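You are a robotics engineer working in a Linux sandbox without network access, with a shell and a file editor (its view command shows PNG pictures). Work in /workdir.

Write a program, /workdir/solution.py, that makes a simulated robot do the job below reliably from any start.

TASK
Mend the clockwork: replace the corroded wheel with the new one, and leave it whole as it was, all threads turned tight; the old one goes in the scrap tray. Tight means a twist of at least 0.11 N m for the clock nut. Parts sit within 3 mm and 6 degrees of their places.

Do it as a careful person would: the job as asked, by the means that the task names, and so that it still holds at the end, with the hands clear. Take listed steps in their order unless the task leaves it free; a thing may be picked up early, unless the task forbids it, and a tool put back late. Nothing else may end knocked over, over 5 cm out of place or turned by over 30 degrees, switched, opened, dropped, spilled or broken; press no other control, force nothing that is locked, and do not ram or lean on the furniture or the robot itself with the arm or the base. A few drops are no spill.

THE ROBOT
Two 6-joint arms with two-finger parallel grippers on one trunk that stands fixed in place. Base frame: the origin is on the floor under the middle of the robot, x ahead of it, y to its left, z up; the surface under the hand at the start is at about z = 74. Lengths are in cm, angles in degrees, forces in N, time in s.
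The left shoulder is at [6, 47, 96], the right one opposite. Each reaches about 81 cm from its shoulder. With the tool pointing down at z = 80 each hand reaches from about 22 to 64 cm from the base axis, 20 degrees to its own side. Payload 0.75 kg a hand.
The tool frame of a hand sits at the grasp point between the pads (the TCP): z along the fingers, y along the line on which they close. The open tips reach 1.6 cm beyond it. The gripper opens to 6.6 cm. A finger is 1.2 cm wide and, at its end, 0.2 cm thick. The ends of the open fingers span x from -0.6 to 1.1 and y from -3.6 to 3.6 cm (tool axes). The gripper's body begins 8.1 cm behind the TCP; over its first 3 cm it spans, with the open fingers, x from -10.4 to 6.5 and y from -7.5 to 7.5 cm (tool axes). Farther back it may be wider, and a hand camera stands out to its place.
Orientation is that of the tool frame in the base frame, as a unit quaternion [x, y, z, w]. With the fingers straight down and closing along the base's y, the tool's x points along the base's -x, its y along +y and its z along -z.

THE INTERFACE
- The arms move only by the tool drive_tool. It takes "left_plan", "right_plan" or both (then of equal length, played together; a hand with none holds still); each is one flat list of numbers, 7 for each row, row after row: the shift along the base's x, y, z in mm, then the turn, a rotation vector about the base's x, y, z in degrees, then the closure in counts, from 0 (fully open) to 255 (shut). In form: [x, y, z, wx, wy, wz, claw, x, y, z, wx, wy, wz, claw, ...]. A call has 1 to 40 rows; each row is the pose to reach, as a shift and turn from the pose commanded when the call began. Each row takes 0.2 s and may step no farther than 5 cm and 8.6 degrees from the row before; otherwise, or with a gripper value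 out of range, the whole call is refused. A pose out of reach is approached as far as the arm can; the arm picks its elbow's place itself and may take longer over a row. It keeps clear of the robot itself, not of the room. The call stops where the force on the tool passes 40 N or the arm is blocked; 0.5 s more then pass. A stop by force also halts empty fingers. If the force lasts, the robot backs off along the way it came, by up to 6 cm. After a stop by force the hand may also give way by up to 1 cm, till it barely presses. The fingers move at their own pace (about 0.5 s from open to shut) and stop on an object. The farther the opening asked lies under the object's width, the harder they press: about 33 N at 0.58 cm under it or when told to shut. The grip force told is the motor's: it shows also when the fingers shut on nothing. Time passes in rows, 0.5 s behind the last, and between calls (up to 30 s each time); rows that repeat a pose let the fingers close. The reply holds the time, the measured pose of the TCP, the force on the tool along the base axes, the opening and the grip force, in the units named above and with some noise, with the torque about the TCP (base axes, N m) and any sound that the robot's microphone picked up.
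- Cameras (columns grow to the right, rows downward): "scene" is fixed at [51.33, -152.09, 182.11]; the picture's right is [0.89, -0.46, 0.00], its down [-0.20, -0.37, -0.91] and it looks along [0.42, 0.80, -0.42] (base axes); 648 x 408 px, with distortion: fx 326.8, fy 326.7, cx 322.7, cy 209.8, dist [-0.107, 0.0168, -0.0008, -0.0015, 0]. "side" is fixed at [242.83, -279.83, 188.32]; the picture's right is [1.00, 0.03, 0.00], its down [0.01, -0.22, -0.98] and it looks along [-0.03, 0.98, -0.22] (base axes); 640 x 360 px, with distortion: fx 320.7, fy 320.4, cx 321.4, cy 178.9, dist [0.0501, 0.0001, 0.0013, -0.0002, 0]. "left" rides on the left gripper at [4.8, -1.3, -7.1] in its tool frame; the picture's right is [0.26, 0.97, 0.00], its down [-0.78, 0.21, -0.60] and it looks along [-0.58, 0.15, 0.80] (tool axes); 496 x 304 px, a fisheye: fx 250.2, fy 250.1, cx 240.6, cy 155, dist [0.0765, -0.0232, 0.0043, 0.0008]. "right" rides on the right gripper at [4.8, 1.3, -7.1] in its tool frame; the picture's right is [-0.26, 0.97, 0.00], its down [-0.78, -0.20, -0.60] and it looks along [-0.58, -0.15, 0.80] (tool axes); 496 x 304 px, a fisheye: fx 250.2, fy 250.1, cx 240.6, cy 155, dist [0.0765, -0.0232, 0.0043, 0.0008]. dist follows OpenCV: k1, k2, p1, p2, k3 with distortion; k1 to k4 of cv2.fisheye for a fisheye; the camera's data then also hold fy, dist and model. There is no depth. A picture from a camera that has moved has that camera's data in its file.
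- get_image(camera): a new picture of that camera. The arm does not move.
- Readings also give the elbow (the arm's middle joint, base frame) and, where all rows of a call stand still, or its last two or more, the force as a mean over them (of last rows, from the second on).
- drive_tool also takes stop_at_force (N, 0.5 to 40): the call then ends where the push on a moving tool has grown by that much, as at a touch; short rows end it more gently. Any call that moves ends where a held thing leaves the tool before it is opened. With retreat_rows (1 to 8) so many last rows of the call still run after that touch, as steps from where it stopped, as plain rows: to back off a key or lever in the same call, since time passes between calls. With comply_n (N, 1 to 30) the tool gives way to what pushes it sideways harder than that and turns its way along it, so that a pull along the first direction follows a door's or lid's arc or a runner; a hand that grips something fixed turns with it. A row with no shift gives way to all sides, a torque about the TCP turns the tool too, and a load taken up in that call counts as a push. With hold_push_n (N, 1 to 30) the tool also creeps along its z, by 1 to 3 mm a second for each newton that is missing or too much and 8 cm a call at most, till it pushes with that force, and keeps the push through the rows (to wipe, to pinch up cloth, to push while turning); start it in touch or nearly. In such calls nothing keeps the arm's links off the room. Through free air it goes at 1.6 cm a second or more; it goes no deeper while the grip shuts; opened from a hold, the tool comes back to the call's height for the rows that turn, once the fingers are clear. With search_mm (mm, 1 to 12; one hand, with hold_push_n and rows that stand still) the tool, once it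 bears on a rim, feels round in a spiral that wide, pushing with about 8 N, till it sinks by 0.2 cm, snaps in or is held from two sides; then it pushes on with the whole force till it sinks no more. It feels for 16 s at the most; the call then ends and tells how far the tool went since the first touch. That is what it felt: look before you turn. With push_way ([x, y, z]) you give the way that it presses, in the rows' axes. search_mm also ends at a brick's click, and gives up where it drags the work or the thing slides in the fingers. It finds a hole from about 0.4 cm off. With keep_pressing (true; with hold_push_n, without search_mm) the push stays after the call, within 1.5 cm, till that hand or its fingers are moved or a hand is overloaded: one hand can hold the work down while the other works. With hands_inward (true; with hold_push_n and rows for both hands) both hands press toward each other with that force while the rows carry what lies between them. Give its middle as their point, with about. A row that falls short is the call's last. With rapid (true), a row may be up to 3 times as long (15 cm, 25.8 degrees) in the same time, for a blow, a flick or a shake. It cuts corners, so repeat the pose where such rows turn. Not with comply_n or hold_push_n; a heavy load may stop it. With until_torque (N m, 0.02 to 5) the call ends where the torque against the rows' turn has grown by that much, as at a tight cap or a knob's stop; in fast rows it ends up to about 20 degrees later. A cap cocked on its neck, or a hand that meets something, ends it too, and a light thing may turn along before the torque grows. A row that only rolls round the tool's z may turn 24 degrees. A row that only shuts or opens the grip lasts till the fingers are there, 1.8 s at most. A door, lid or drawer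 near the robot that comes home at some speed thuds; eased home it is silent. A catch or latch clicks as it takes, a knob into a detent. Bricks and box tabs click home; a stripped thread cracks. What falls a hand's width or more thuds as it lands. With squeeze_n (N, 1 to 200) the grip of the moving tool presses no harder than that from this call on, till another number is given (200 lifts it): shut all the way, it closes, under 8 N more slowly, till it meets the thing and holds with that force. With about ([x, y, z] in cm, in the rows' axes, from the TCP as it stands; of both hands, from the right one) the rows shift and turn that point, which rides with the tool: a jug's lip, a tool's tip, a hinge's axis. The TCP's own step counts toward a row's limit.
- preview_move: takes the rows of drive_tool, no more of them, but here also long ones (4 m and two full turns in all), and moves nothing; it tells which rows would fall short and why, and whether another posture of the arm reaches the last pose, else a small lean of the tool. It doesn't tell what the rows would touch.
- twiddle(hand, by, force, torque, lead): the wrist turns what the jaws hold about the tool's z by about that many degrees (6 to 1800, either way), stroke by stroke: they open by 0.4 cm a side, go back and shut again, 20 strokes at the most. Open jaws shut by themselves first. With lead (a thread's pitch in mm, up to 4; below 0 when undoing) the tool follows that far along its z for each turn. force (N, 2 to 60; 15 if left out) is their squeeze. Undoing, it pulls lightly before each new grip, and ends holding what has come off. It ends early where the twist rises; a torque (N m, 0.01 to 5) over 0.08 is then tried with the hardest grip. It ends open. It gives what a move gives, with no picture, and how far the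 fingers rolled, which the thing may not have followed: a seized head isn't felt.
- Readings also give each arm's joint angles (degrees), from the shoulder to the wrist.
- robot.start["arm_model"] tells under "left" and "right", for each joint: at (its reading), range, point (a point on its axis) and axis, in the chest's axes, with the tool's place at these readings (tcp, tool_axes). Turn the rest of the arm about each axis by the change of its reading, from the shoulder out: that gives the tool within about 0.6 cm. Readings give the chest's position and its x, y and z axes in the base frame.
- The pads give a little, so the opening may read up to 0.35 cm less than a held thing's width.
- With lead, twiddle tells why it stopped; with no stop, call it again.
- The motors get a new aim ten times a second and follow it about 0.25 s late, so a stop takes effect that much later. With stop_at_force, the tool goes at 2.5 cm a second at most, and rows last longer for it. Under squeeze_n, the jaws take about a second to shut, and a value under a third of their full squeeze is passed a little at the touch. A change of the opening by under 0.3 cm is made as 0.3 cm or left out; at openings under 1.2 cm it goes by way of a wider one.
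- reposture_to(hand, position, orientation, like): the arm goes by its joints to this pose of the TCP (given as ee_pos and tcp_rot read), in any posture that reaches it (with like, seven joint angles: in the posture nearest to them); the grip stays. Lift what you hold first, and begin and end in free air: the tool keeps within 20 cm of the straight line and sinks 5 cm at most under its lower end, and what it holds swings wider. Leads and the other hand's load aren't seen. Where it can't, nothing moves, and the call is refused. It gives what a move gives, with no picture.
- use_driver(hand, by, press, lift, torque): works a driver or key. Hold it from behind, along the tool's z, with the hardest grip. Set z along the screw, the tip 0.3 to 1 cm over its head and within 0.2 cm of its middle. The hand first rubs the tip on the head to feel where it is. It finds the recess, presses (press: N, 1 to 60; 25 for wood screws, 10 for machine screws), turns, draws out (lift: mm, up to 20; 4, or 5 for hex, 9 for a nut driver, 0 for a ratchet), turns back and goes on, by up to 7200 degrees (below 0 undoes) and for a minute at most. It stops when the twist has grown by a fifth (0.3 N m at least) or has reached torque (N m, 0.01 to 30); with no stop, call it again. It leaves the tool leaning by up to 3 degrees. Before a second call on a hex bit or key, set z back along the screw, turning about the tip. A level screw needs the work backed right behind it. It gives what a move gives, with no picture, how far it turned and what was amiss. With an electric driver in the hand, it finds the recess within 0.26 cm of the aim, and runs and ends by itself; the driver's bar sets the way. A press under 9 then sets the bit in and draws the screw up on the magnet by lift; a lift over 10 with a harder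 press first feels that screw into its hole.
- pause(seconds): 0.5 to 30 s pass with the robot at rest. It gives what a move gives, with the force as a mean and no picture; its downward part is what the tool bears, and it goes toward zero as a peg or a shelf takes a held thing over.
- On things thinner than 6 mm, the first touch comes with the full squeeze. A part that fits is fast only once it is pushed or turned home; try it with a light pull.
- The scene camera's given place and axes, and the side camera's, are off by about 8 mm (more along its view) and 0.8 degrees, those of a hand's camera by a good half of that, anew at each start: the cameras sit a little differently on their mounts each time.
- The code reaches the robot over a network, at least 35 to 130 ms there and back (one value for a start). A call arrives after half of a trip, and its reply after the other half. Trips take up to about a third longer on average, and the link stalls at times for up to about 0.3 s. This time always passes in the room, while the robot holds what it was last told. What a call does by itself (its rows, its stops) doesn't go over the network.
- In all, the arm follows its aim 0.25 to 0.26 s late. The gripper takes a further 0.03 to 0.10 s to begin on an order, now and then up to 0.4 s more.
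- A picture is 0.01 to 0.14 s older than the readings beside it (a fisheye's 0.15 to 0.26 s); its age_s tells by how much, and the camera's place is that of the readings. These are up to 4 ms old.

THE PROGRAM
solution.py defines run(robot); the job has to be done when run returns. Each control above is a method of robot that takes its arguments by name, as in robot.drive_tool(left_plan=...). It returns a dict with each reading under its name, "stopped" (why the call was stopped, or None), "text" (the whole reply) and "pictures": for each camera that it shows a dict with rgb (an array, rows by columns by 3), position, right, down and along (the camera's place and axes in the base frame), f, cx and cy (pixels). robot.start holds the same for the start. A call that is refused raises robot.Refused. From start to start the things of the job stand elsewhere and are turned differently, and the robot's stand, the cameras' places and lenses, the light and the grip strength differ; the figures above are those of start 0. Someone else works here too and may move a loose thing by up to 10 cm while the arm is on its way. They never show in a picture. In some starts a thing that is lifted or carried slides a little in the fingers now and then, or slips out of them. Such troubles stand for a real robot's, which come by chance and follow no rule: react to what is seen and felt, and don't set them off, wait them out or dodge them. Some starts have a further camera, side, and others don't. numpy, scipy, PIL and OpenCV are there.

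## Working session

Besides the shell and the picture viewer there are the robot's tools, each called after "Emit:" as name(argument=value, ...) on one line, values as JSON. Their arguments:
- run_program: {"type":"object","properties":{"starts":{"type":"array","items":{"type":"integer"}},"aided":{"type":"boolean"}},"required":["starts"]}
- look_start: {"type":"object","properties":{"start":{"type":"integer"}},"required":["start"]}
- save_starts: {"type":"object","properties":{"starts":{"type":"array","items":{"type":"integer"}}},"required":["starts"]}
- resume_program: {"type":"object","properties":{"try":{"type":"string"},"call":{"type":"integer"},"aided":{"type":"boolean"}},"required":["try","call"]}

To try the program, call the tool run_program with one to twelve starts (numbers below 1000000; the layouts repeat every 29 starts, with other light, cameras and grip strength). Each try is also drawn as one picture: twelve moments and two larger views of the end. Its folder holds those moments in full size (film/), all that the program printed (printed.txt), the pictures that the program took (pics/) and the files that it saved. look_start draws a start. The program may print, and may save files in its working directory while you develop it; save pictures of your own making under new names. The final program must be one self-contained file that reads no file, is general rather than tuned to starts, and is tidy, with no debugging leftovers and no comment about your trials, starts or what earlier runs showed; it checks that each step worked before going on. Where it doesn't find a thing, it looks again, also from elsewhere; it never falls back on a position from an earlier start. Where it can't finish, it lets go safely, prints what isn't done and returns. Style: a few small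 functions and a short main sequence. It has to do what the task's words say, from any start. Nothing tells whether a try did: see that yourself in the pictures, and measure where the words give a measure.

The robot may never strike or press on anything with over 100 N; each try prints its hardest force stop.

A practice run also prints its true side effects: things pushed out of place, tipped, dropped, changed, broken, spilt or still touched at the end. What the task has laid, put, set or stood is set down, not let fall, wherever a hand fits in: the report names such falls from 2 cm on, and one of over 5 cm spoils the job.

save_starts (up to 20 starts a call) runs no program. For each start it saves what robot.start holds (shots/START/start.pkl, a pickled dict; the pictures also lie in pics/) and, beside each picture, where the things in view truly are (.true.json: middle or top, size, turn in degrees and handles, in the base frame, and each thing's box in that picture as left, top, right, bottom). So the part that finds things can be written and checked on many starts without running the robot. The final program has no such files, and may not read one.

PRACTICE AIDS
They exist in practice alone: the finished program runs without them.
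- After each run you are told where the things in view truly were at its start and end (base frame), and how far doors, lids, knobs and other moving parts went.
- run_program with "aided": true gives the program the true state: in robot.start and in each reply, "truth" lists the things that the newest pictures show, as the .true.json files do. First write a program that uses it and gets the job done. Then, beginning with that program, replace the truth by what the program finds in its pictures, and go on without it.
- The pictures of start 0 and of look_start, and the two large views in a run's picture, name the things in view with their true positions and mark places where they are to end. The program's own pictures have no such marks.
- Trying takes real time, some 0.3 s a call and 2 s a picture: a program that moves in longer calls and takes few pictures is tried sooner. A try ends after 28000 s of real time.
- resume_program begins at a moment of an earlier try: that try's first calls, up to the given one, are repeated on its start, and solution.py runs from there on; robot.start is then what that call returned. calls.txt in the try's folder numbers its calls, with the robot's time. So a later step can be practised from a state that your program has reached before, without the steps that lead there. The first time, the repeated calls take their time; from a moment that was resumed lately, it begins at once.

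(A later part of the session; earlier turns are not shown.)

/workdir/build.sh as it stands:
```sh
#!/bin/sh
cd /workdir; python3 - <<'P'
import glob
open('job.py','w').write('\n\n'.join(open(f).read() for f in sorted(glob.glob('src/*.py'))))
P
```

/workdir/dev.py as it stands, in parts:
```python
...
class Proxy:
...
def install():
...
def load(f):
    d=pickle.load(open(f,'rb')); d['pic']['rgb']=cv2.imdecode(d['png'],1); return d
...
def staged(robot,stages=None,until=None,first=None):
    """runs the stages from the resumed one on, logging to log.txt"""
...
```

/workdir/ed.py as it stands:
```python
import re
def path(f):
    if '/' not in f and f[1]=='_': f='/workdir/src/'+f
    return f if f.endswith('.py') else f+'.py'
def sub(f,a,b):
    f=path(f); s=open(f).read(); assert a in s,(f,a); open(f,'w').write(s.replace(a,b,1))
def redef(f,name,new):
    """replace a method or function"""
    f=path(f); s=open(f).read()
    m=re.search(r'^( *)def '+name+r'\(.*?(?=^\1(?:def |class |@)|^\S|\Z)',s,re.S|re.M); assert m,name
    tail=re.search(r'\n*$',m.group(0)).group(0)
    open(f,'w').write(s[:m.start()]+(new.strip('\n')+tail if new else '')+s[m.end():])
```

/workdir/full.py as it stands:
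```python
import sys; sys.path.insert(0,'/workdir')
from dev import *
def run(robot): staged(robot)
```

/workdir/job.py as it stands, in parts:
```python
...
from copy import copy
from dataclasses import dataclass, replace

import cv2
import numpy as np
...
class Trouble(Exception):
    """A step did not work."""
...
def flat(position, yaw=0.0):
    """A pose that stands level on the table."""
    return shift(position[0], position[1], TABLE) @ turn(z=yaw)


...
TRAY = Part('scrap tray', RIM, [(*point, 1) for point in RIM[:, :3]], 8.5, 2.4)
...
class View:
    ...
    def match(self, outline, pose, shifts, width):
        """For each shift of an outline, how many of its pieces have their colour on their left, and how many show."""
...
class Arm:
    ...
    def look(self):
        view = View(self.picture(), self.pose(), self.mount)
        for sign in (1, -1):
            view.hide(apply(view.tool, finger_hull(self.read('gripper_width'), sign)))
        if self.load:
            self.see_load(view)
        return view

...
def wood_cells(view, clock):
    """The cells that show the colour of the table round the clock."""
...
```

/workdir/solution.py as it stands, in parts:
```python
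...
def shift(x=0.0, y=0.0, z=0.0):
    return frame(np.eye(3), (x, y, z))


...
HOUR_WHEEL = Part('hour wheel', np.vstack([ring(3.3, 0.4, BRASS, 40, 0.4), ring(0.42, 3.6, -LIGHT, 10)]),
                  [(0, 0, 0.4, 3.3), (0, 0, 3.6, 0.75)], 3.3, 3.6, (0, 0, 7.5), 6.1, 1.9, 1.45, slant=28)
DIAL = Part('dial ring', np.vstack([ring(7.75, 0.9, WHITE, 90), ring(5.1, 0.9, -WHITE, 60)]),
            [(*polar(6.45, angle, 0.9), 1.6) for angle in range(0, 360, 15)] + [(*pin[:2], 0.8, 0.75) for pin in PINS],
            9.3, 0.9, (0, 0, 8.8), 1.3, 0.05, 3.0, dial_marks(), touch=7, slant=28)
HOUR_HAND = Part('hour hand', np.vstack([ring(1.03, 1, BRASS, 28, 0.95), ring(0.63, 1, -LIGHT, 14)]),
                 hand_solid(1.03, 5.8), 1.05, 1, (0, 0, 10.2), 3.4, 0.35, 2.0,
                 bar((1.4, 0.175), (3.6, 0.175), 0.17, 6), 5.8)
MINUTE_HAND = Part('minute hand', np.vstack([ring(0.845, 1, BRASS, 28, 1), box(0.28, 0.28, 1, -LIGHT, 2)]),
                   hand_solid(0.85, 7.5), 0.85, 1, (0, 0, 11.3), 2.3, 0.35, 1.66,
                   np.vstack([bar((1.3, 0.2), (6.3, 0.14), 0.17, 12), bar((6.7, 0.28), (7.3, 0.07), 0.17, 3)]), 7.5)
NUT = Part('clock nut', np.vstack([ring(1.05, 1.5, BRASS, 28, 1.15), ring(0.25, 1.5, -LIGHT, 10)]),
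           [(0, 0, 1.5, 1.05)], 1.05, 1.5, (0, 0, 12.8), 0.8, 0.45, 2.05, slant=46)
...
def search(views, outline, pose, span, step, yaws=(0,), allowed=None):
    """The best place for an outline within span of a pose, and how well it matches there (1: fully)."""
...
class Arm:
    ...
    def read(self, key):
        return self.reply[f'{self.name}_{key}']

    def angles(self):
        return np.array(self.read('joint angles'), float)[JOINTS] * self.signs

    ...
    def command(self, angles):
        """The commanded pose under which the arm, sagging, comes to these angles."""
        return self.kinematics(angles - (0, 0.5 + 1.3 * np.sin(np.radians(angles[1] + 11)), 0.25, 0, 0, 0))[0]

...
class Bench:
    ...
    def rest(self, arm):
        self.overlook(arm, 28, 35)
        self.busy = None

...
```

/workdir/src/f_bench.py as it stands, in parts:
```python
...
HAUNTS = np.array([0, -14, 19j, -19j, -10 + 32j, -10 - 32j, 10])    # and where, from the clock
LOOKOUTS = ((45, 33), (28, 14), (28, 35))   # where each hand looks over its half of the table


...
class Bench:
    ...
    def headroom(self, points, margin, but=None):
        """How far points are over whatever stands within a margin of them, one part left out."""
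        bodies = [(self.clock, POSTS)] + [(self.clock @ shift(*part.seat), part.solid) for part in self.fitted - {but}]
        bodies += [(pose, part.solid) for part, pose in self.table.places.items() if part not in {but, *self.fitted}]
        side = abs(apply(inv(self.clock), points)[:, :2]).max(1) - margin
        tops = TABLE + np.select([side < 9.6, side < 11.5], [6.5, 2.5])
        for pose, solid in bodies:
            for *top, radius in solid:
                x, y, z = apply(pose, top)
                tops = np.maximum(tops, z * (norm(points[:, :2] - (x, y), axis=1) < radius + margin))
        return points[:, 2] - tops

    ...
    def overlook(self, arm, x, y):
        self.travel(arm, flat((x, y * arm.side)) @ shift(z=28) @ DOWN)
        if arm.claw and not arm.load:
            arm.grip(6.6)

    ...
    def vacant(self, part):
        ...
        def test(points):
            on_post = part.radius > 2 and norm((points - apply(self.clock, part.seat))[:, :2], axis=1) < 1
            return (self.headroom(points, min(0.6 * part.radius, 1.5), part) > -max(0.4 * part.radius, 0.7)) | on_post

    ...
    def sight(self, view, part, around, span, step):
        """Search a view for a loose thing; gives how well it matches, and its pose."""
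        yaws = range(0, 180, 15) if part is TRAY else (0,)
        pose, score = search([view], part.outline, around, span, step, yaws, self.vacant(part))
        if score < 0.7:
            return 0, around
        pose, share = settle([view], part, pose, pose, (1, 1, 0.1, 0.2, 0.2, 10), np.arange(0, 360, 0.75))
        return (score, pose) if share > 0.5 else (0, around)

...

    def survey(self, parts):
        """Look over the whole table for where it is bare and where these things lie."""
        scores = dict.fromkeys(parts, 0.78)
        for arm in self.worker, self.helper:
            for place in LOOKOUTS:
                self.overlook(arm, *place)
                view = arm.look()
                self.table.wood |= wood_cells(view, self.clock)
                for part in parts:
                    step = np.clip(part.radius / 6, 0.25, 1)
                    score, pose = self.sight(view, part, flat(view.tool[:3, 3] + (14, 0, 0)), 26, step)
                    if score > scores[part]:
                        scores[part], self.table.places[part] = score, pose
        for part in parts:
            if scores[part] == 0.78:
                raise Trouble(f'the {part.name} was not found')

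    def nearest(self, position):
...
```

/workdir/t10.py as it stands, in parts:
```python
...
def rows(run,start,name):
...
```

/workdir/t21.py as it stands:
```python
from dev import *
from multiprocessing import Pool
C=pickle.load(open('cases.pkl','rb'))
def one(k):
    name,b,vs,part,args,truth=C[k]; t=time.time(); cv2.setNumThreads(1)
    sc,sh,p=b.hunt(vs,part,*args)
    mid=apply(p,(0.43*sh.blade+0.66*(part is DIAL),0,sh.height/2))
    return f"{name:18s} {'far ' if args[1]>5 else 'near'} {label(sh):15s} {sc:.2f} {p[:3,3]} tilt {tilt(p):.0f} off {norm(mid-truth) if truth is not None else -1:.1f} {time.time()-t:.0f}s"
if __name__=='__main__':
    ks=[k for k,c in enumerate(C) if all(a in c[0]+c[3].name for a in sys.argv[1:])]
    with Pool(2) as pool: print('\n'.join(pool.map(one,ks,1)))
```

```bash
cd /workdir; cat > e6.py <<'E'
from ed import *
sub('f_bench','-max(0.4 * part.radius, 0.7))','-0.7)')
sub('f_bench','[6.5, 2.5]','[6.5, 2]')
E
python3 e6.py; ./build.sh; OMP_NUM_THREADS=1 OPENBLAS_NUM_THREADS=1 timeout 570 python3 t21.py wheel; grep "survey\|calibrate" runs/066_start110/log.txt | grep -v "search calibrate" | cut -c1-170; python3 dv.py 66_110 3 1.2 18-23; for f in runs/060_start*/log.txt runs/054_start*/log.txt; do grep "search sight<survey" $f | awk 'NR%2==1{if($5>a)a=$5} NR%2==0{if($5>b)b=$5} END{printf "%s/%s ",a,b}'; done
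```

```text
065_start110:36    far  hour wheel      0.66 [40.41 20.39 75.59] tilt 34 off 0.2 6s
065_start110:39    far  hour wheel      0.22 [41.78 20.57 78.07] tilt 46 off 2.4 6s
065_start110:42    far  hour wheel      0.45 [40.4  20.49 75.74] tilt 33 off 0.1 7s
065_start110:45    far  hour wheel      0.60 [40.48 20.43 75.84] tilt 33 off 0.0 7s
065_start110:51    far  hour wheel      0.12 [37.14 31.14 85.08] tilt 26 off 14.5 8s
065_start110:54    far  hour wheel      0.61 [40.51 20.36 75.74] tilt 34 off 0.1 7s
  [4] fit calibrate<measure_arms share 0.98 at [48.99 10.24 74.28] yaw 5.1 tilt 2.2 moved [-0.05 -0.21  0.27  2.02 -1.   -0.84]
  [5] fit calibrate<measure_arms share 0.75 at [48.33  8.59 73.96] yaw 5.0 tilt 0.9 moved [-0.18  0.04 -0.04  0.12 -0.89 -0.22]
  [6] fit calibrate<measure_arms share 0.77 at [48.59  8.41 73.93] yaw 5.1 tilt 0.5 moved [-0.2   0.1  -0.07  0.27 -0.42 -0.1 ]
  [7] fit calibrate<measure_arms share 0.76 at [47.56  8.32 73.89] yaw 4.7 tilt 0.1 moved [ 0.14 -0.05 -0.11 -0.08  0.02  0.06]
  [11] fit calibrate<measure_arms share 0.66 at [46.49  5.4  75.77] yaw 0.7 tilt 1.8 moved [-0.71 -1.61  1.77 -0.25  1.83 -3.56]
  [12] fit calibrate<measure_arms share 0.55 at [44.14  4.19 75.12] yaw 3.7 tilt 0.8 moved [-0.94 -0.54  1.12  0.59  0.54  3.45]
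  [13] fit calibrate<measure_arms share 0.53 at [46.11 12.59 75.32] yaw 3.3 tilt 4.5 moved [-1.01 -0.83  1.29 -1.65 -4.17  1.03]
  [14] fit calibrate<measure_arms share 0.59 at [47.47  3.3  74.11] yaw -0.0 tilt 2.4 moved [ 1.08 -0.41  0.11  0.24  2.37  3.72]
  [15] fit calibrate<measure_arms share 0.98 at [42.95  4.09 73.92] yaw -2.0 tilt 0.5 moved [-0.07 -0.11 -0.08  0.32 -0.41  0.1 ]
  [16] fit calibrate<measure_arms share 0.95 at [43.06  4.16 74.04] yaw -2.2 tilt 0.5 moved [ 0.16 -0.02  0.04 -0.28  0.44  0.02]
  [17] fit calibrate<measure_arms share 0.98 at [43.04  4.04 73.89] yaw -2.0 tilt 0.4 moved [ 0.01 -0.11 -0.12  0.29 -0.21  0.15]
  [18] search sight<survey score 0.69 at [47.94  6.82 74.  ] yaw 165
  [18] search sight<survey score 0.85 at [52.58 27.48 74.  ] yaw 0
  [18] fit settle<sight<survey share 1.00 at [52.35 27.25 74.02] yaw 0.0 tilt 0.0 moved [-0.22 -0.24  0.02 -0.01 -0.    0.  ]
  [19] search sight<survey score 0.78 at [34.11 26.66 74.  ] yaw 120
  [19] fit settle<sight<survey share 0.36 at [33.86 26.59 74.  ] yaw 117.1 tilt 0.0 moved [-0.26 -0.07 -0.   -0.   -0.   -2.92]
  [19] search sight<survey score 0.85 at [51.76 26.92 74.  ] yaw 0
  [19] fit settle<sight<survey share 1.00 at [52.1  27.08 74.01] yaw -0.0 tilt 0.0 moved [ 0.33  0.16  0.01 -0.01  0.01 -0.  ]
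  [20] search sight<survey score 0.81 at [33.83 28.02 74.  ] yaw 60
  [20] fit settle<sight<survey share 0.19 at [34.11 27.87 74.  ] yaw 61.3 tilt 0.0 moved [ 0.27 -0.14 -0.    0.    0.    1.31]
  [20] search sight<survey score 0.87 at [52.52 27.1  74.  ] yaw 0
  [20] fit settle<sight<survey share 1.00 at [52.25 27.32 74.  ] yaw -0.0 tilt 0.0 moved [-0.26  0.22 -0.    0.    0.01 -0.  ]
  [21] search sight<survey score 1.00 at [ 48.18 -37.15  74.  ] yaw 75
  [21] fit settle<sight<survey share 0.38 at [ 48.62 -36.98  73.99] yaw 78.5 tilt 0.0 moved [ 0.44  0.17 -0.01  0.   -0.    3.49]
  [21] search sight<survey score 0.49 at [ 62.63 -39.    74.  ] yaw 0
  [22] search sight<survey score 0.66 at [ 68.59 -19.72  74.  ] yaw 0
  [22] search sight<survey score 0.48 at [ 66.19 -26.28  74.  ] yaw 0
  [23] search sight<survey score 0.95 at [ 47.85 -42.12  74.  ] yaw 75
  [23] fit settle<sight<survey share 0.42 at [ 48.24 -42.    74.  ] yaw 79.8 tilt 0.0 moved [ 0.39  0.12 -0.    0.    0.01  4.79]
  [23] search sight<survey score 0.53 at [ 62.35 -46.14  74.  ] yaw 0
    b.survey([TRAY,NEW_WHEEL]); t.wood|=abs(CELLS-spot_of(t.places[DIAL]))<9; t.kept[DIAL]=t.places[DIAL]
  File "/workdir/job.py", line 1062, in survey
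1.00/0.93 1.00/0.91 1.00/0.87 1.00/0.80 1.00/0.91 1.00/0.85 1.00/0.90 1.00/0.88 1.00/0.91 1.00/0.96 1.00/0.95 1.00/0.93 1.00/0.89 0.96/0.88 1.00/0.83 0.99/0.94 
```

View /workdir/v/m1.png

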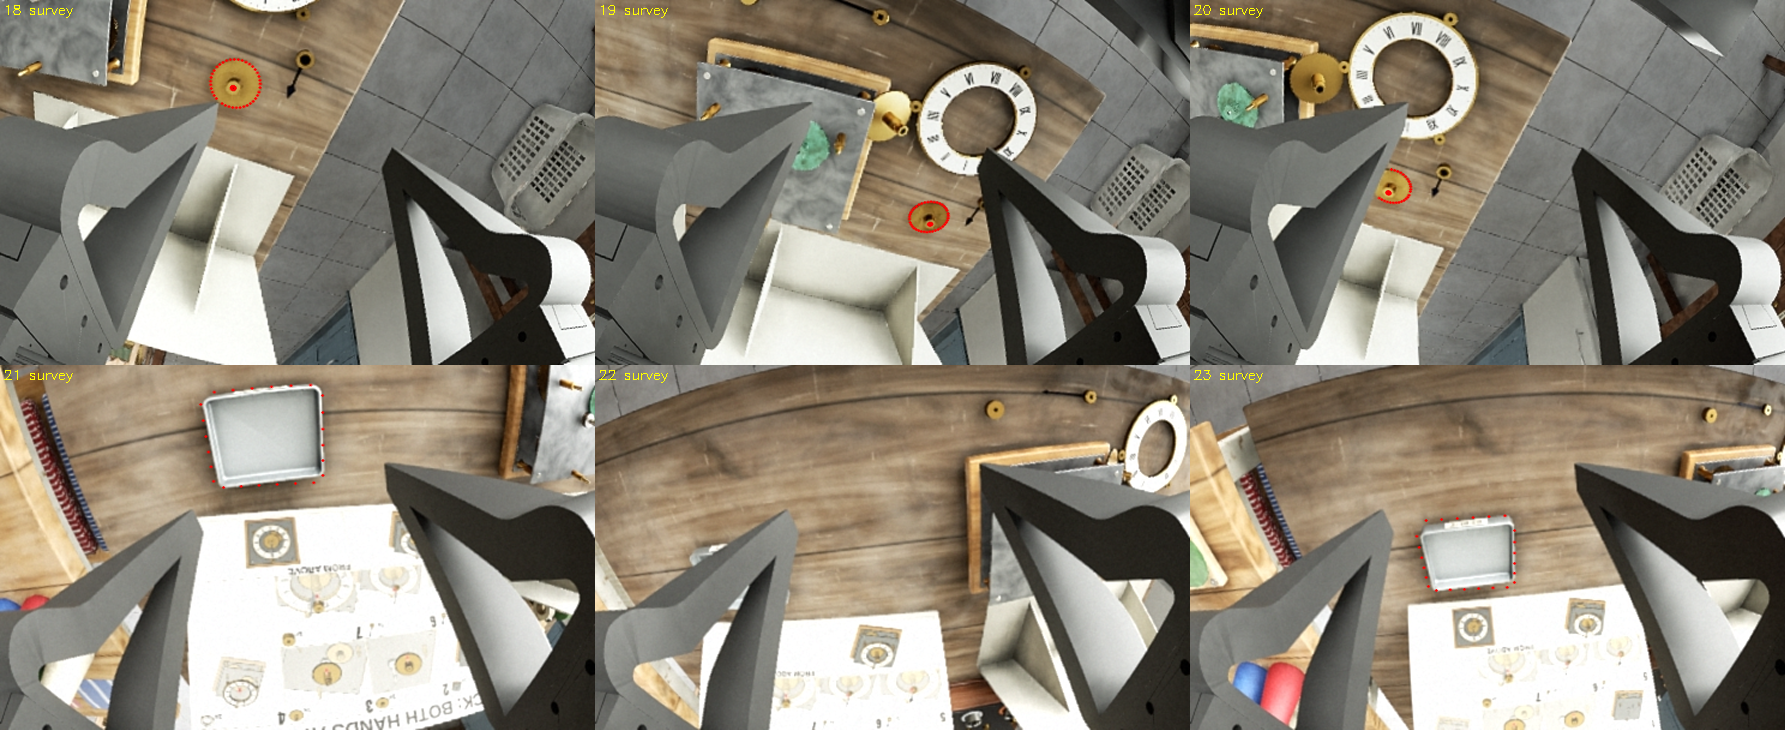

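```bash
cd /workdir; cmp solution.py old/solution_065.py && echo "solution is 065"; python3 - <<'E'
import glob,re,numpy as np
T={0:[],1:[]};F={0:[],1:[]}; cal=[]
for f in sorted(glob.glob('runs/0[456]*_start*/log.txt')):
    if '066' in f: continue
    L=open(f).read().split('\n'); rows=[]; truth=None
    for i,l in enumerate(L):
        m=re.search(r'truth new wheel \[(.*?)\]',l)
        if m and len(rows)<12: truth=np.array(m[1].split(','),float)
        m=re.search(r'search sight<survey\S* score (\S+) at \[(.*?)\]',l)
        if m and len(rows)<12:
            s=re.search(r'fit \S*sight<survey\S* share (\S+)',L[i+1]); rows.append((float(m[1]),float(s[1]) if s else 0,np.array(m[2].split(),float)))
        m=re.search(r'fit calibrate\S* share (\S+)',l)
        if m: cal.append(float(m[1]))
    if len(rows)<12: continue
    for k in 0,1:
        r=rows[k::2]; best=max(r,key=lambda x:x[0]*(x[1]>0.5)); 
        T[k].append((best[0],best[1],f[5:-8]))
        fl=[x for x in r if np.linalg.norm(x[2][:2]-best[2][:2])>5]
        if fl: w=max(fl,key=lambda x:x[0]+x[1]); F[k].append((w[0],w[1],f[5:-8]))
for k in 0,1:
    print(len(T[k]),'true low score',sorted(T[k])[:7]); print('  true low share',sorted(T[k],key=lambda x:x[1])[:5]); print('  false high',sorted(F[k],key=lambda x:-x[0]-x[1])[:8])
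print('calib shares',np.percentile(cal,[0,1,5,50]))
E
```

```text
solution is 065
65 true low score [(0.94, 0.71, '054_start80'), (0.95, 0.75, '050_start51'), (0.96, 0.71, '054_start77'), (0.97, 0.71, '053_start80'), (0.98, 0.75, '053_start77'), (1.0, 0.55, '052_start66'), (1.0, 0.55, '060_start95')]
  true low share [(1.0, 0.55, '052_start66'), (1.0, 0.55, '060_start95'), (1.0, 0.62, '054_start78'), (1.0, 0.65, '050_start49'), (1.0, 0.67, '051_start57')]
  false high [(0.71, 1.0, '052_start65'), (0.86, 0.76, '054_start80'), (0.78, 0.8, '053_start74'), (0.83, 0.75, '060_start88'), (0.78, 0.79, '060_start95'), (0.83, 0.71, '060_start91'), (0.77, 0.76, '053_start80'), (0.81, 0.71, '052_start62')]
65 true low score [(0.8, 1.0, '060_start88'), (0.83, 1.0, '053_start69'), (0.83, 1.0, '054_start78'), (0.84, 1.0, '051_start58'), (0.84, 1.0, '052_start65'), (0.85, 1.0, '048_start1'), (0.85, 1.0, '050_start48')]
  true low share [(0.93, 0.94, '053_start72'), (0.87, 0.95, '060_start87'), (0.88, 0.96, '052_start67'), (0.9, 0.98, '050_start49'), (0.87, 0.98, '050_start50')]
  false high [(0.7, 0, '048_start15'), (0.68, 0, '049_start1'), (0.68, 0, '049_start15'), (0.64, 0, '044_start14'), (0.64, 0, '048_start1'), (0.63, 0, '053_start69'), (0.6, 0, '053_start70'), (0.6, 0, '053_start75')]
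calib shares [0.29   0.5714 0.66   0.85  ]
```

```bash
cd /workdir; cat runs/0[456]*_start*/log.txt | grep -A1 "search sight<see_tray" | awk '/search sight<see_tray/{s=$5} /fit .*see_tray/{print s, $5}' | sort | head -8 | tr '\n' ';'; echo; cat runs/0[456]*_start*/log.txt | grep "search sight<see_tray" | awk '{print $5}' | sort | uniq -c | head; cat runs/0[56]*_start*/log.txt | grep "search sight<locate" | awk '{print $5}' | sort | head -20 | tr '\n' ' '; echo;  cat runs/0[56]*_start*/log.txt | grep -c "search sight<locate"; cat runs/060*_start*/log.txt runs/05[0-4]*/log.txt | grep "fit see_clock" | awk '{print $5}' | sort | head -20 | tr '\n' ' '
```

```text
0.91 0.83;0.92 0.83;0.92 0.83;0.98 0.83;1.00 0.50;1.00 0.50;1.00 0.50;1.00 0.54;
      1 0.91
      2 0.92
      1 0.98
     79 1.00
0.19 0.24 0.26 0.27 0.28 0.28 0.29 0.53 0.54 0.66 0.66 0.68 0.72 0.74 0.82 0.83 0.83 0.83 0.84 0.84 
576
0.30 0.34 0.34 0.34 0.34 0.34 0.34 0.34 0.34 0.38 0.38 0.38 0.38 0.41 0.41 0.41 0.41 0.41 0.41 0.41 
```

```bash
cd /workdir; for f in runs/060*_start*/log.txt runs/05[1-4]*/log.txt; do echo -n "${f:5:-8}:$(grep "fit see_clock" $f | awk '{print $5}' | sort | head -1) "; done; echo; grep "search sight<locate" runs/0[56]*_start*/log.txt | awk '$6<0.8' | cut -c1-130
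cat > e7.py <<'E'
from ed import *
sub('f_bench','''LOOKOUTS = ((45, 33), (28, 14), (28, 35))   # where each hand looks over its half of the table
''','''# Where each hand looks over its half of the table, in a first round and in a second.
LOOKOUTS = ((45, 33), (28, 14), (28, 35)), ((40, 14), (36, 26), (38, 48))
''')
sub('f_bench','''        if score < 0.7:
            return 0, around
''','''        if score < (0.88 if part is TRAY else 0.7):
            return 0, around
''')
sub('f_bench','''return (score, pose) if share > 0.5 else (0, around)''','''return (score, pose) if share > 0.5 or part is TRAY else (0, around)''')
redef('f_bench','survey','''    def survey(self, parts):
        """Look over the whole table for where it is bare and where these things lie."""
        scores = dict.fromkeys(parts, 0)
        for lookouts in LOOKOUTS:
            for arm, place in product((self.worker, self.helper), lookouts):
                self.overlook(arm, *place)
                view = arm.look()
                self.table.wood |= wood_cells(view, self.clock)
                for part in parts:
                    step = np.clip(part.radius / 6, 0.25, 1)
                    score, pose = self.sight(view, part, flat(view.tool[:3, 3] + (14, 0, 0)), 26, step)
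                    if score > scores[part]:
                        scores[part], self.table.places[part] = score, pose
            if all(scores.values()):
                return
        raise Trouble(f'the {min(scores, key=scores.get).name} was not found')
''')
sub('a_geometry','''from dataclasses import dataclass, replace
''','''from dataclasses import dataclass, replace
from itertools import product
''')
E
python3 e7.py; ./build.sh; python3 -c "import job"
```

```text
060_start85:0.65 060_start86:0.59 060_start87:0.66 060_start88:0.59 060_start89:0.63 060_start90:0.69 060_start91:0.64 060_start92:0.54 060_start93:0.56 060_start94:0.56 060_start95:0.62 060_start96:0.67 051_start45:0.82 051_start52:0.89 051_start55:0.81 051_start57:0.91 051_start58:0.83 051_start59:0.75 051_start60:0.86 051_start61:0.92 052_start62:0.95 052_start63:0.97 052_start64:0.98 052_start65:0.82 052_start66:0.96 052_start67:0.94 053_start68:0.41 053_start69:0.34 053_start70:0.45 053_start71:0.41 053_start72:0.49 053_start73:0.34 053_start74:0.38 053_start75:0.89 053_start76:0.34 053_start77:0.30 053_start80:0.94 053_start84:0.34 054_start75:0.63 054_start77:0.60 054_start78:0.66 054_start80:0.59 
runs/050_start46/log.txt:  [69] search sight<locate<pick score 0.26 at [29.59 27.4  74.02] yaw -50
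runs/050_start54/log.txt:  [39] search sight<locate<pick score 0.29 at [39.62 15.32 74.  ] yaw -45
runs/052_start62/log.txt:  [46] search sight<locate<pick score 0.53 at [38.17 28.82 73.99] yaw 0
runs/052_start62/log.txt:  [68] search sight<locate<pick score 0.54 at [38.14 28.81 73.99] yaw 0
runs/052_start63/log.txt:  [46] search sight<locate<pick score 0.66 at [ 70.39 -37.2   74.  ] yaw -0
runs/052_start66/log.txt:  [48] search sight<locate<pick score 0.19 at [ 54.77 -16.7   74.01] yaw 168
runs/053_start68/log.txt:  [70] search sight<locate<pick score 0.28 at [ 45.37 -26.74  73.95] yaw 2
runs/053_start72/log.txt:  [81] search sight<locate<pick score 0.24 at [ 30.64 -28.88  73.98] yaw 30
runs/057_start78/log.txt:  [7] search sight<locate<take score 0.72 at [ 41.45 -53.46  74.19] yaw 93
runs/057_start78/log.txt:  [35] search sight<locate<take score 0.66 at [ 40.81 -53.19  74.  ] yaw -82
runs/058_start78/log.txt:  [7] search sight<locate<take score 0.68 at [ 41.48 -53.28  74.  ] yaw 95
runs/058_start78/log.txt:  [14] search sight<locate<take score 0.28 at [ 41.01 -53.17  74.66] yaw -7
runs/058_start78/log.txt:  [65] search sight<locate<take score 0.74 at [ 40.83 -53.19  74.  ] yaw -81
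runs/060_start95/log.txt:  [64] search sight<locate<take score 0.27 at [ 44.96 -30.16  74.04] yaw 15
```

```bash
cd /workdir; python3 - <<'E'
import glob,re,numpy as np
R={}
for f in glob.glob('runs/060_start*/log.txt')+glob.glob('runs/054_start*/log.txt'):
    st='';k=0
    for l in open(f):
        m=re.match(r'=== STATE (\S+)',l)
        if m: st=m[1];k=0
        m=re.search(r'\[(\d+)\] fit see_clock<(\w+)\S* share (\S+)',l)
        if m:
            key=(st,m[2],k%3 if m[2]=='mount' else 0); k+=m[2]=='mount'; R.setdefault(key,[]).append((float(m[3]),f[5:-8]+':'+m[1]))
for k,v in sorted(R.items(),key=lambda kv:min(kv[1]))[:12]: print(k,len(v),sorted(v)[:2],np.median([x[0] for x in v]))
E
```

```text
('rebuild_dial_ring', 'mount', 2) 22 [(0.54, '060_start92:56'), (0.56, '060_start93:52')] 0.63
('rebuild_dial_ring', 'mount', 1) 22 [(0.6, '054_start77:54'), (0.63, '060_start93:51')] 0.71
('fit_wheel_new_wheel', 'mount', 2) 16 [(0.7, '060_start95:44'), (0.72, '054_start77:42')] 0.88
('rebuild_dial_ring', 'mount', 0) 22 [(0.72, '060_start89:54'), (0.73, '054_start77:50')] 0.92
('rebuild', 'straighten', 0) 23 [(0.73, '060_start86:82'), (0.74, '054_start77:86')] 0.85
('rebuild_hour_hand', 'mount', 2) 16 [(0.73, '060_start92:64'), (0.76, '060_start94:61')] 0.885
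('rebuild_minute_hand', 'mount', 2) 16 [(0.73, '060_start92:70'), (0.85, '060_start87:72')] 0.9
('rebuild_minute_hand', 'mount', 1) 16 [(0.76, '060_start92:69'), (0.87, '060_start87:71')] 0.915
('strip_hour_hand', 'hover', 0) 16 [(0.79, '060_start92:28'), (0.87, '060_start94:28')] 0.955
('rebuild_hour_hand', 'mount', 0) 16 [(0.79, '060_start92:62'), (0.81, '060_start94:59')] 0.92
('rebuild_hour_hand', 'straighten', 0) 6 [(0.8, '054_start78:62'), (0.83, '054_start80:85')] 0.8999999999999999
('rebuild_hour_hand', 'mount', 1) 16 [(0.8, '060_start92:63'), (0.84, '060_start94:60')] 0.9
```

```bash
cd /workdir; cp full.py solution.py
```

```text
(no output)
```

Emit:
run_program(starts=[110,120,105], aided=true)

```text
start 110: the program ran to its end; ended at 1093 s after 903 calls; force stops 0; side effects: none; picture: runs/067_start110/film.png
truly, at the start (base frame, cm): clock movement middle [48.2, 9.3, 80.8], turned -85.0 degrees; hour wheel middle [48.2, 9.3, 83.3], turned -85.0 degrees; new wheel middle [54.4, 33.5, 74.9], turned -20.0 degrees; dial ring middle [48.8, 9.4, 83.2], turned -85.0 degrees; clock nut middle [48.2, 9.3, 87.1], turned -85.0 degrees; corroded wheel middle [44.9, 12.0, 81.7], turned -85.0 degrees; scrap tray top [52.0, -36.0, 74.4], turned -90.0 degrees; scrap tray middle [52.0, -36.0, 75.2], turned -90.0 degrees; leaflet middle [74.1, 24.5, 87.3], turned 90.0 degrees
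truly, at the end (base frame, cm): clock movement middle [48.2, 9.3, 80.8], turned -85.0 degrees; hour wheel middle [48.2, 9.3, 83.3], turned -87.0 degrees; new wheel middle [45.0, 12.0, 81.7], turned -150.0 degrees; dial ring middle [48.8, 9.4, 83.2], turned -85.0 degrees; minute hand middle [51.4, 9.5, 85.8], turned -87.0 degrees; hour hand middle [50.5, 9.5, 84.7], turned -86.0 degrees; clock nut middle [48.2, 9.3, 87.1], turned -55.0 degrees; corroded wheel middle [52.2, -36.0, 75.3], turned -76.0 degrees; scrap tray top [52.0, -36.0, 74.4], turned -90.0 degrees; scrap tray middle [52.0, -36.0, 75.2], turned -90.0 degrees
done withdraw  lost [] calls 903 pics 76 real 1359

start 120: the program ran to its end; ended at 1268 s after 1054 calls; force stops 0; side effects: none; picture: runs/067_start120/film.png
truly, at the start (base frame, cm): clock movement middle [44.1, 7.9, 80.8], turned -95.0 degrees; hour wheel middle [44.1, 7.9, 83.3], turned -95.0 degrees; new wheel middle [50.2, -10.3, 74.9], turned 84.0 degrees; dial ring middle [44.8, 7.9, 83.2], turned -95.0 degrees; minute hand middle [47.4, 7.6, 85.8], turned -95.0 degrees; hour hand middle [46.5, 7.7, 84.7], turned -95.0 degrees; clock nut middle [44.1, 7.9, 87.1], turned -95.0 degrees; corroded wheel middle [41.4, 11.1, 81.7], turned -95.0 degrees; scrap tray top [57.0, -41.0, 74.4], turned -90.0 degrees
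truly, at the end (base frame, cm): clock movement middle [44.1, 7.9, 80.8], turned -95.0 degrees; hour wheel middle [44.2, 7.9, 83.3], turned -99.0 degrees; new wheel middle [41.4, 11.1, 81.7], turned 121.0 degrees; dial ring middle [44.8, 7.8, 83.2], turned -95.0 degrees; minute hand middle [47.4, 7.5, 85.8], turned -96.0 degrees; hour hand middle [46.5, 7.8, 84.7], turned -94.0 degrees; clock nut middle [44.1, 7.9, 87.1], turned -97.0 degrees; corroded wheel middle [57.8, -42.2, 75.3], turned -146.0 degrees; scrap tray top [57.0, -41.0, 74.4], turned -90.0 degrees; scrap tray middle [57.0, -41.0, 75.2], turned -90.0 degrees
done withdraw  lost ['new wheel'] calls 1054 pics 91 real 1512

start 105: the program ran to its end; ended at 1140 s after 945 calls; force stops 0; side effects: none; picture: runs/067_start105/film.png
truly, at the start (base frame, cm): clock movement middle [42.7, -14.1, 80.8], turned -65.0 degrees; hour wheel middle [42.7, -14.1, 83.3], turned -65.0 degrees; new wheel middle [39.9, 6.8, 74.9], turned 134.0 degrees; dial ring middle [43.4, -13.8, 83.2], turned -65.0 degrees; minute hand middle [45.7, -12.7, 85.8], turned -65.0 degrees; hour hand middle [44.8, -13.1, 84.7], turned -65.0 degrees; clock nut middle [42.7, -14.1, 87.1], turned -65.0 degrees; corroded wheel middle [38.8, -12.7, 81.7], turned -65.0 degrees; scrap tray top [47.0, -41.0, 74.4], turned -90.0 degrees; scrap tray middle [47.0, -41.0, 75.2], turned -90.0 degrees
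truly, at the end (base frame, cm): clock movement middle [42.7, -14.1, 80.8], turned -65.0 degrees; hour wheel middle [42.8, -14.1, 83.3], turned -64.0 degrees; new wheel middle [38.8, -12.7, 81.7], turned 40.0 degrees; dial ring middle [43.4, -13.8, 83.2], turned -65.0 degrees; minute hand middle [45.8, -12.8, 85.8], turned -67.0 degrees; hour hand middle [44.8, -13.1, 84.7], turned -63.0 degrees; clock nut middle [42.7, -14.1, 87.1], turned -47.0 degrees; corroded wheel middle [46.9, -41.2, 75.3], turned -45.0 degrees; scrap tray top [47.0, -41.0, 74.4], turned -90.0 degrees; scrap tray middle [47.0, -41.0, 75.2], turned -90.0 degrees
truly, parts that move: wool winder cone turns from 0 (shut) to 360 (open) degrees: 0 at the start, 0 to 0 on the way, 0 at the end
done withdraw  lost [] calls 945 pics 78 real 1362
```

```bash
cd /workdir; cp old/solution_065.py solution.py; for s in 110 120 105; do echo "#### $s"; grep -h "HUNT\|>>\|STATE lost\|Error\|GAP clock nut\|slide mount<put_back<fit_nut" runs/067_start$s/log.txt | cut -c1-190 | sed 's/HELD.*//' | head -30; done
```

```text
#### 110
   >> drive_tool heard: pop
   >> drive_tool heard: snap
  GAP clock nut [-0.1   0.09  2.15 -0.19  0.52  0.86] 
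  GAP clock nut [ 0.03  0.04  1.41 -0.07 -1.01  0.11] 
    slide mount<put_back<fit_nut 9 calls left 0.34 err [-0.   -0.02 -0.34  0.95  0.98 -0.43] z/F 0.00/0 -0.01/-0 0.03/1 -0.37/-0 -0.45/1 -0.99/1 -0.99/3 -0.99/4 -0.99/6
  GAP clock nut [ 0.03 -0.04 -0.05 -0.13 -1.65  0.84] 
   >> drive_tool stopped in row 13 (left hand): the torque grew by the amount asked; the commanded pose is now the measured one
   >> drive_tool stopped in row 3 (left hand): the torque grew by the amount asked; the commanded pose is now the measured one
#### 120
   >> drive_tool heard: pop
=== STATE lost1_new_wheel t=650.3 calls 553
  [44] HUNT new wheel 0.26 [ 56.29 -12.69  73.5 ] yaw -1 tilt 9 (9s) truth [56.3, -12.2, 74.9] yaw 174 tilt 0 z [74.0, 75.7]
  [47] HUNT new wheel 0.86 [ 55.88 -11.89  73.93] yaw -0 tilt 2 (1s) truth [56.3, -12.2, 74.9] yaw 174 tilt 0 z [74.0, 75.7]
   >> drive_tool the left tool went since the first touch: [-0.03, 0.1, -1.18] | stopped in row 2 (left hand): it sank and bears again, or is held from two sides; the commanded pose is now t
   >> drive_tool the left tool went since the first touch: [-0.07, 0.06, -0.61] | stopped in row 2 (left hand): it sank and bears again, or is held from two sides; the commanded pose is now 
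   >> drive_tool the left tool went since the first touch: [0.35, 0.38, -5.36]
   >> drive_tool the left tool went since the first touch: [0.07, 0.07, -0.79] | heard: snap | stopped in row 2 (left hand): it sank and bears again, or is held from two sides; the commanded
  GAP clock nut [ 0.1   0.35  2.01 -0.05 -0.2   0.  ] 
  GAP clock nut [ 0.06  0.06  1.61 -0.21 -0.56  0.23] 
    slide mount<put_back<fit_nut 8 calls left 0.14 err [-0.07  0.02 -0.14  0.83  0.98  0.25] z/F 0.00/-0 -0.02/-1 -0.48/-1 -0.49/0 -0.72/0 -0.89/2 -1.12/0 -1.21/5
  GAP clock nut [ 0.02  0.03 -0.11  0.14 -0.78 -0.27] 
   >> drive_tool stopped in row 13 (left hand): the torque grew by the amount asked; the commanded pose is now the measured one
   >> drive_tool stopped in row 3 (left hand): the torque grew by the amount asked; the commanded pose is now the measured one
#### 105
   >> drive_tool heard: pop
   >> drive_tool the right tool went since the first touch: [-0.15, 0.33, -1.9] | stopped in row 2 (right hand): it sank and bears again, or is held from two sides; the commanded pose is now
   >> drive_tool the right tool went since the first touch: [-0.06, 0.23, -0.77] | stopped in row 2 (right hand): it sank and bears again, or is held from two sides; the commanded pose is no
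   >> drive_tool heard: snap
   >> drive_tool the right tool went since the first touch: [0.03, 0.1, -2.07] | stopped in row 2 (right hand): it sank and bears again, or is held from two sides; the commanded pose is now 
  GAP clock nut [ 0.01 -0.17  2.09 -0.23  0.61  0.31] 
  GAP clock nut [-0.04  0.05  1.66 -0.26  0.59 -0.25] 
    slide mount<put_back<fit_nut 9 calls left 0.11 err [ 0.05 -0.12 -0.11 -0.28  0.85 -0.32] z/F 0.00/0 -0.37/1 -0.50/0 -0.73/2 -0.83/1 -0.96/2 -1.03/1 -1.29/2 -1.37/8
  GAP clock nut [ 0.07  0.01 -0.13 -0.41 -2.06  0.18] 
   >> drive_tool stopped in row 12 (right hand): the torque grew by the amount asked; the commanded pose is now the measured one
   >> drive_tool stopped in row 3 (right hand): the torque grew by the amount asked; the commanded pose is now the measured one
```

```bash
cd /workdir; ls runs/067_start110/state_strip*; cat > x7.py <<'E'
import sys; sys.path.insert(0,'/workdir')
import dev
from dev import *
def begin(robot):
    install(); P[0]=p=Proxy(robot); B[0]=b=pickle.load(open('/workdir/runs/067_start110/state_strip_hour_wheel.pkl','rb'))[2]
    for a in b.arms: a.robot=p; a.reply=robot.start; a.aim=a.command(a.angles()); a.claw=0
    return b,None
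dev.begin=begin
def first(b):
    t=b.table; b.busy=None
    for a in b.arms: b.rest(a)
    b.busy=b.worker
    t.places.update({DIAL:flat((37.6,32.5),43)@shift(x=-0.66),MINUTE_HAND:flat((30,12.2),269)@shift(x=-3.3),HOUR_HAND:flat((50.6,40.2),-1)@shift(x=-2.3),NUT:flat((32.2,1))})
    b.fitted.discard(HOUR_WHEEL); b.fell=(HOUR_WHEEL,flat((42.3,20.9))@shift(z=10))
def run(robot): staged(robot,first=first)
E
cp x7.py solution.py
```

```text
runs/067_start110/state_strip.pkl
runs/067_start110/state_strip_clock_nut.pkl
runs/067_start110/state_strip_dial_ring.pkl
runs/067_start110/state_strip_hour_hand.pkl
runs/067_start110/state_strip_hour_wheel.pkl
runs/067_start110/state_strip_minute_hand.pkl
```

Emit:
resume_program(try="065_start110", call=500, aided=true)

```text
start 110: the program ran to its end; ended at 2146 s after 968 calls; force stops 0; side effects: none; picture: runs/068_start110/film.png
truly, at the start (base frame, cm): clock movement middle [48.2, 9.3, 80.8], turned -85.0 degrees; hour wheel middle [48.2, 9.3, 83.3], turned -85.0 degrees; new wheel middle [54.4, 33.5, 74.9], turned -20.0 degrees; dial ring middle [48.8, 9.4, 83.2], turned -85.0 degrees; clock nut middle [48.2, 9.3, 87.1], turned -85.0 degrees; corroded wheel middle [44.9, 12.0, 81.7], turned -85.0 degrees; scrap tray top [52.0, -36.0, 74.4], turned -90.0 degrees; scrap tray middle [52.0, -36.0, 75.2], turned -90.0 degrees; leaflet middle [74.1, 24.5, 87.3], turned 90.0 degrees
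truly, at the end (base frame, cm): clock movement middle [48.2, 9.3, 80.8], turned -85.0 degrees; hour wheel middle [37.3, 32.1, 75.8], turned -67.0 degrees; new wheel middle [54.4, 33.5, 74.9], turned -20.0 degrees; dial ring middle [37.6, 32.6, 74.4], turned -48.0 degrees; minute hand middle [30.0, 12.2, 74.5], turned 179.0 degrees; hour hand middle [50.6, 40.2, 74.5], turned -91.0 degrees; clock nut middle [32.2, 1.0, 74.7], turned -74.0 degrees; corroded wheel middle [52.4, -36.2, 75.3], turned -58.0 degrees; scrap tray top [52.0, -36.0, 74.4], turned -90.0 degrees; scrap tray middle [52.0, -36.0, 75.2], turned -90.0 degrees; leaflet middle [72.9, -27.4, 87.3], turned -93.0 degrees; yarn cone middle [70.0, -74.0, 87.9], turned -107.0 degrees
done strip Trouble('the parts keep getting lost') lost ['hour wheel', 'hour wheel', 'corroded wheel', 'corroded wheel', 'corroded wheel', 'corroded wheel', 'corroded wheel', 'corroded wheel', 'corroded wheel', 'corroded wheel', 'corroded wheel', 'corroded wheel', 'corroded wheel', 'corroded wheel', 'corroded wheel', 'corroded wheel'] calls 968 pics 150 real 1315
```

```bash
cd /workdir; cp old/solution_065.py solution.py; grep -h "HUNT\|HOLD\|>>\|STATE\|truth hour wheel\|Error" runs/068_start110/log.txt | cut -c1-170 | head -40
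```

```text
=== STATE lost1_hour_wheel t=717.3 calls 5
      truth hour wheel [40.4, 21.4, 77.3] yaw -5 tilt 32 z [73.8, 80.7]
  [0] HUNT hour wheel 0.76 [40.41 20.   75.79] yaw 1 tilt 33 (7s) truth [40.4, 21.4, 77.3] yaw -5 tilt 32 z [73.8, 80.7]
  [3] HUNT hour wheel 0.63 [40.34 20.08 75.89] yaw -3 tilt 33 (1s) truth [40.4, 21.4, 77.3] yaw -5 tilt 32 z [73.8, 80.7]
=== STATE strip_hour_wheel t=767.3 calls 32
  HOLD left hour wheel hits 0 cost 4.2 turned 315 usual True tilt 33
   >> drive_tool stopped in row 4 (left hand): the held thing left the tool; the commanded pose is now the measured one
=== STATE lost2_hour_wheel t=835.7 calls 83
      truth hour wheel [47.6, 22.5, 77.1] yaw 34 tilt 28 z [73.5, 80.7]
  [7] HUNT hour wheel 0.85 [47.52 21.14 75.51] yaw 1 tilt 29 (6s) truth [47.6, 22.5, 77.1] yaw 34 tilt 28 z [73.5, 80.7]
  [10] HUNT hour wheel 0.74 [47.49 21.26 75.66] yaw 1 tilt 29 (1s) truth [47.6, 22.5, 77.1] yaw 34 tilt 28 z [73.5, 80.7]
=== STATE strip_hour_wheel t=886.9 calls 110
  HOLD left hour wheel hits 0 cost 3.9 turned 345 usual True tilt 29
      truth hour wheel [39.1, -7.5, 75.8] yaw -6 tilt 0 z [74.0, 77.6]
  HOLD left hour wheel hits 0 cost 49.5 turned 345 usual True tilt 14
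      truth hour wheel [38.7, -7.1, 79.9] yaw -7 tilt 1 z [78.0, 81.8]
      truth hour wheel [37.3, 32.1, 75.8] yaw 23 tilt 0 z [74.0, 77.6]
  HOLD left hour wheel hits 0 cost 0.1 turned 0 usual True tilt 0
=== STATE strip t=977.2 calls 185
  HOLD left corroded wheel hits 0 cost 0.1 turned 0 usual True tilt 0
  HOLD right corroded wheel hits 0 cost 0.0 turned 120 usual True tilt 0
=== STATE lost3_corroded_wheel t=1103.0 calls 296
  [24] HUNT corroded wheel 0.90 [ 52.42 -36.3   74.62] yaw 0 tilt 1 (5s) truth [52.4, -36.4, 75.3] yaw 17 tilt 0 z [74.4, 76.1]
  [27] HUNT corroded wheel 0.92 [ 52.43 -36.28  74.91] yaw -0 tilt 1 (1s) truth [52.4, -36.4, 75.3] yaw 17 tilt 0 z [74.4, 76.1]
  HOLD right corroded wheel hits 0 cost 1.4 turned 90 usual True tilt 1
=== STATE lost4_corroded_wheel t=1192.9 calls 361
  [34] HUNT corroded wheel 0.88 [ 51.97 -35.82  74.64] yaw -0 tilt 1 (4s) truth [52.0, -35.9, 75.3] yaw 16 tilt 0 z [74.4, 76.1]
  [37] HUNT corroded wheel 0.92 [ 51.95 -35.77  74.88] yaw 0 tilt 1 (1s) truth [52.0, -35.9, 75.3] yaw 16 tilt 0 z [74.4, 76.1]
=== STATE lost5_corroded_wheel t=1256.2 calls 398
  [42] HUNT corroded wheel 0.83 [ 51.95 -35.8   74.62] yaw 0 tilt 1 (4s) truth [52.0, -35.9, 75.3] yaw 16 tilt 0 z [74.4, 76.1]
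  [45] HUNT corroded wheel 0.95 [ 51.94 -35.78  74.86] yaw -0 tilt 1 (1s) truth [52.0, -35.9, 75.3] yaw 16 tilt 0 z [74.4, 76.1]
=== STATE lost6_corroded_wheel t=1319.7 calls 435
  [50] HUNT corroded wheel 0.87 [ 51.95 -35.82  74.62] yaw 0 tilt 1 (4s) truth [52.0, -35.9, 75.3] yaw 16 tilt 0 z [74.4, 76.1]
  [53] HUNT corroded wheel 0.89 [ 51.94 -35.8   74.89] yaw 0 tilt 1 (1s) truth [52.0, -35.9, 75.3] yaw 16 tilt 0 z [74.4, 76.1]
=== STATE lost7_corroded_wheel t=1383.1 calls 472
  [58] HUNT corroded wheel 0.82 [ 51.96 -35.83  74.67] yaw 0 tilt 2 (5s) truth [52.0, -35.9, 75.3] yaw 16 tilt 0 z [74.4, 76.1]
  [61] HUNT corroded wheel 0.94 [ 51.96 -35.79  74.88] yaw 0 tilt 1 (1s) truth [52.0, -35.9, 75.3] yaw 16 tilt 0 z [74.4, 76.1]
=== STATE lost8_corroded_wheel t=1447.2 calls 509
  [66] HUNT corroded wheel 0.80 [ 51.96 -35.83  74.55] yaw 0 tilt 1 (5s) truth [52.0, -35.9, 75.3] yaw 16 tilt 0 z [74.4, 76.1]
  [69] HUNT corroded wheel 0.94 [ 51.97 -35.76  74.86] yaw 0 tilt 0 (1s) truth [52.0, -35.9, 75.3] yaw 16 tilt 0 z [74.4, 76.1]
```

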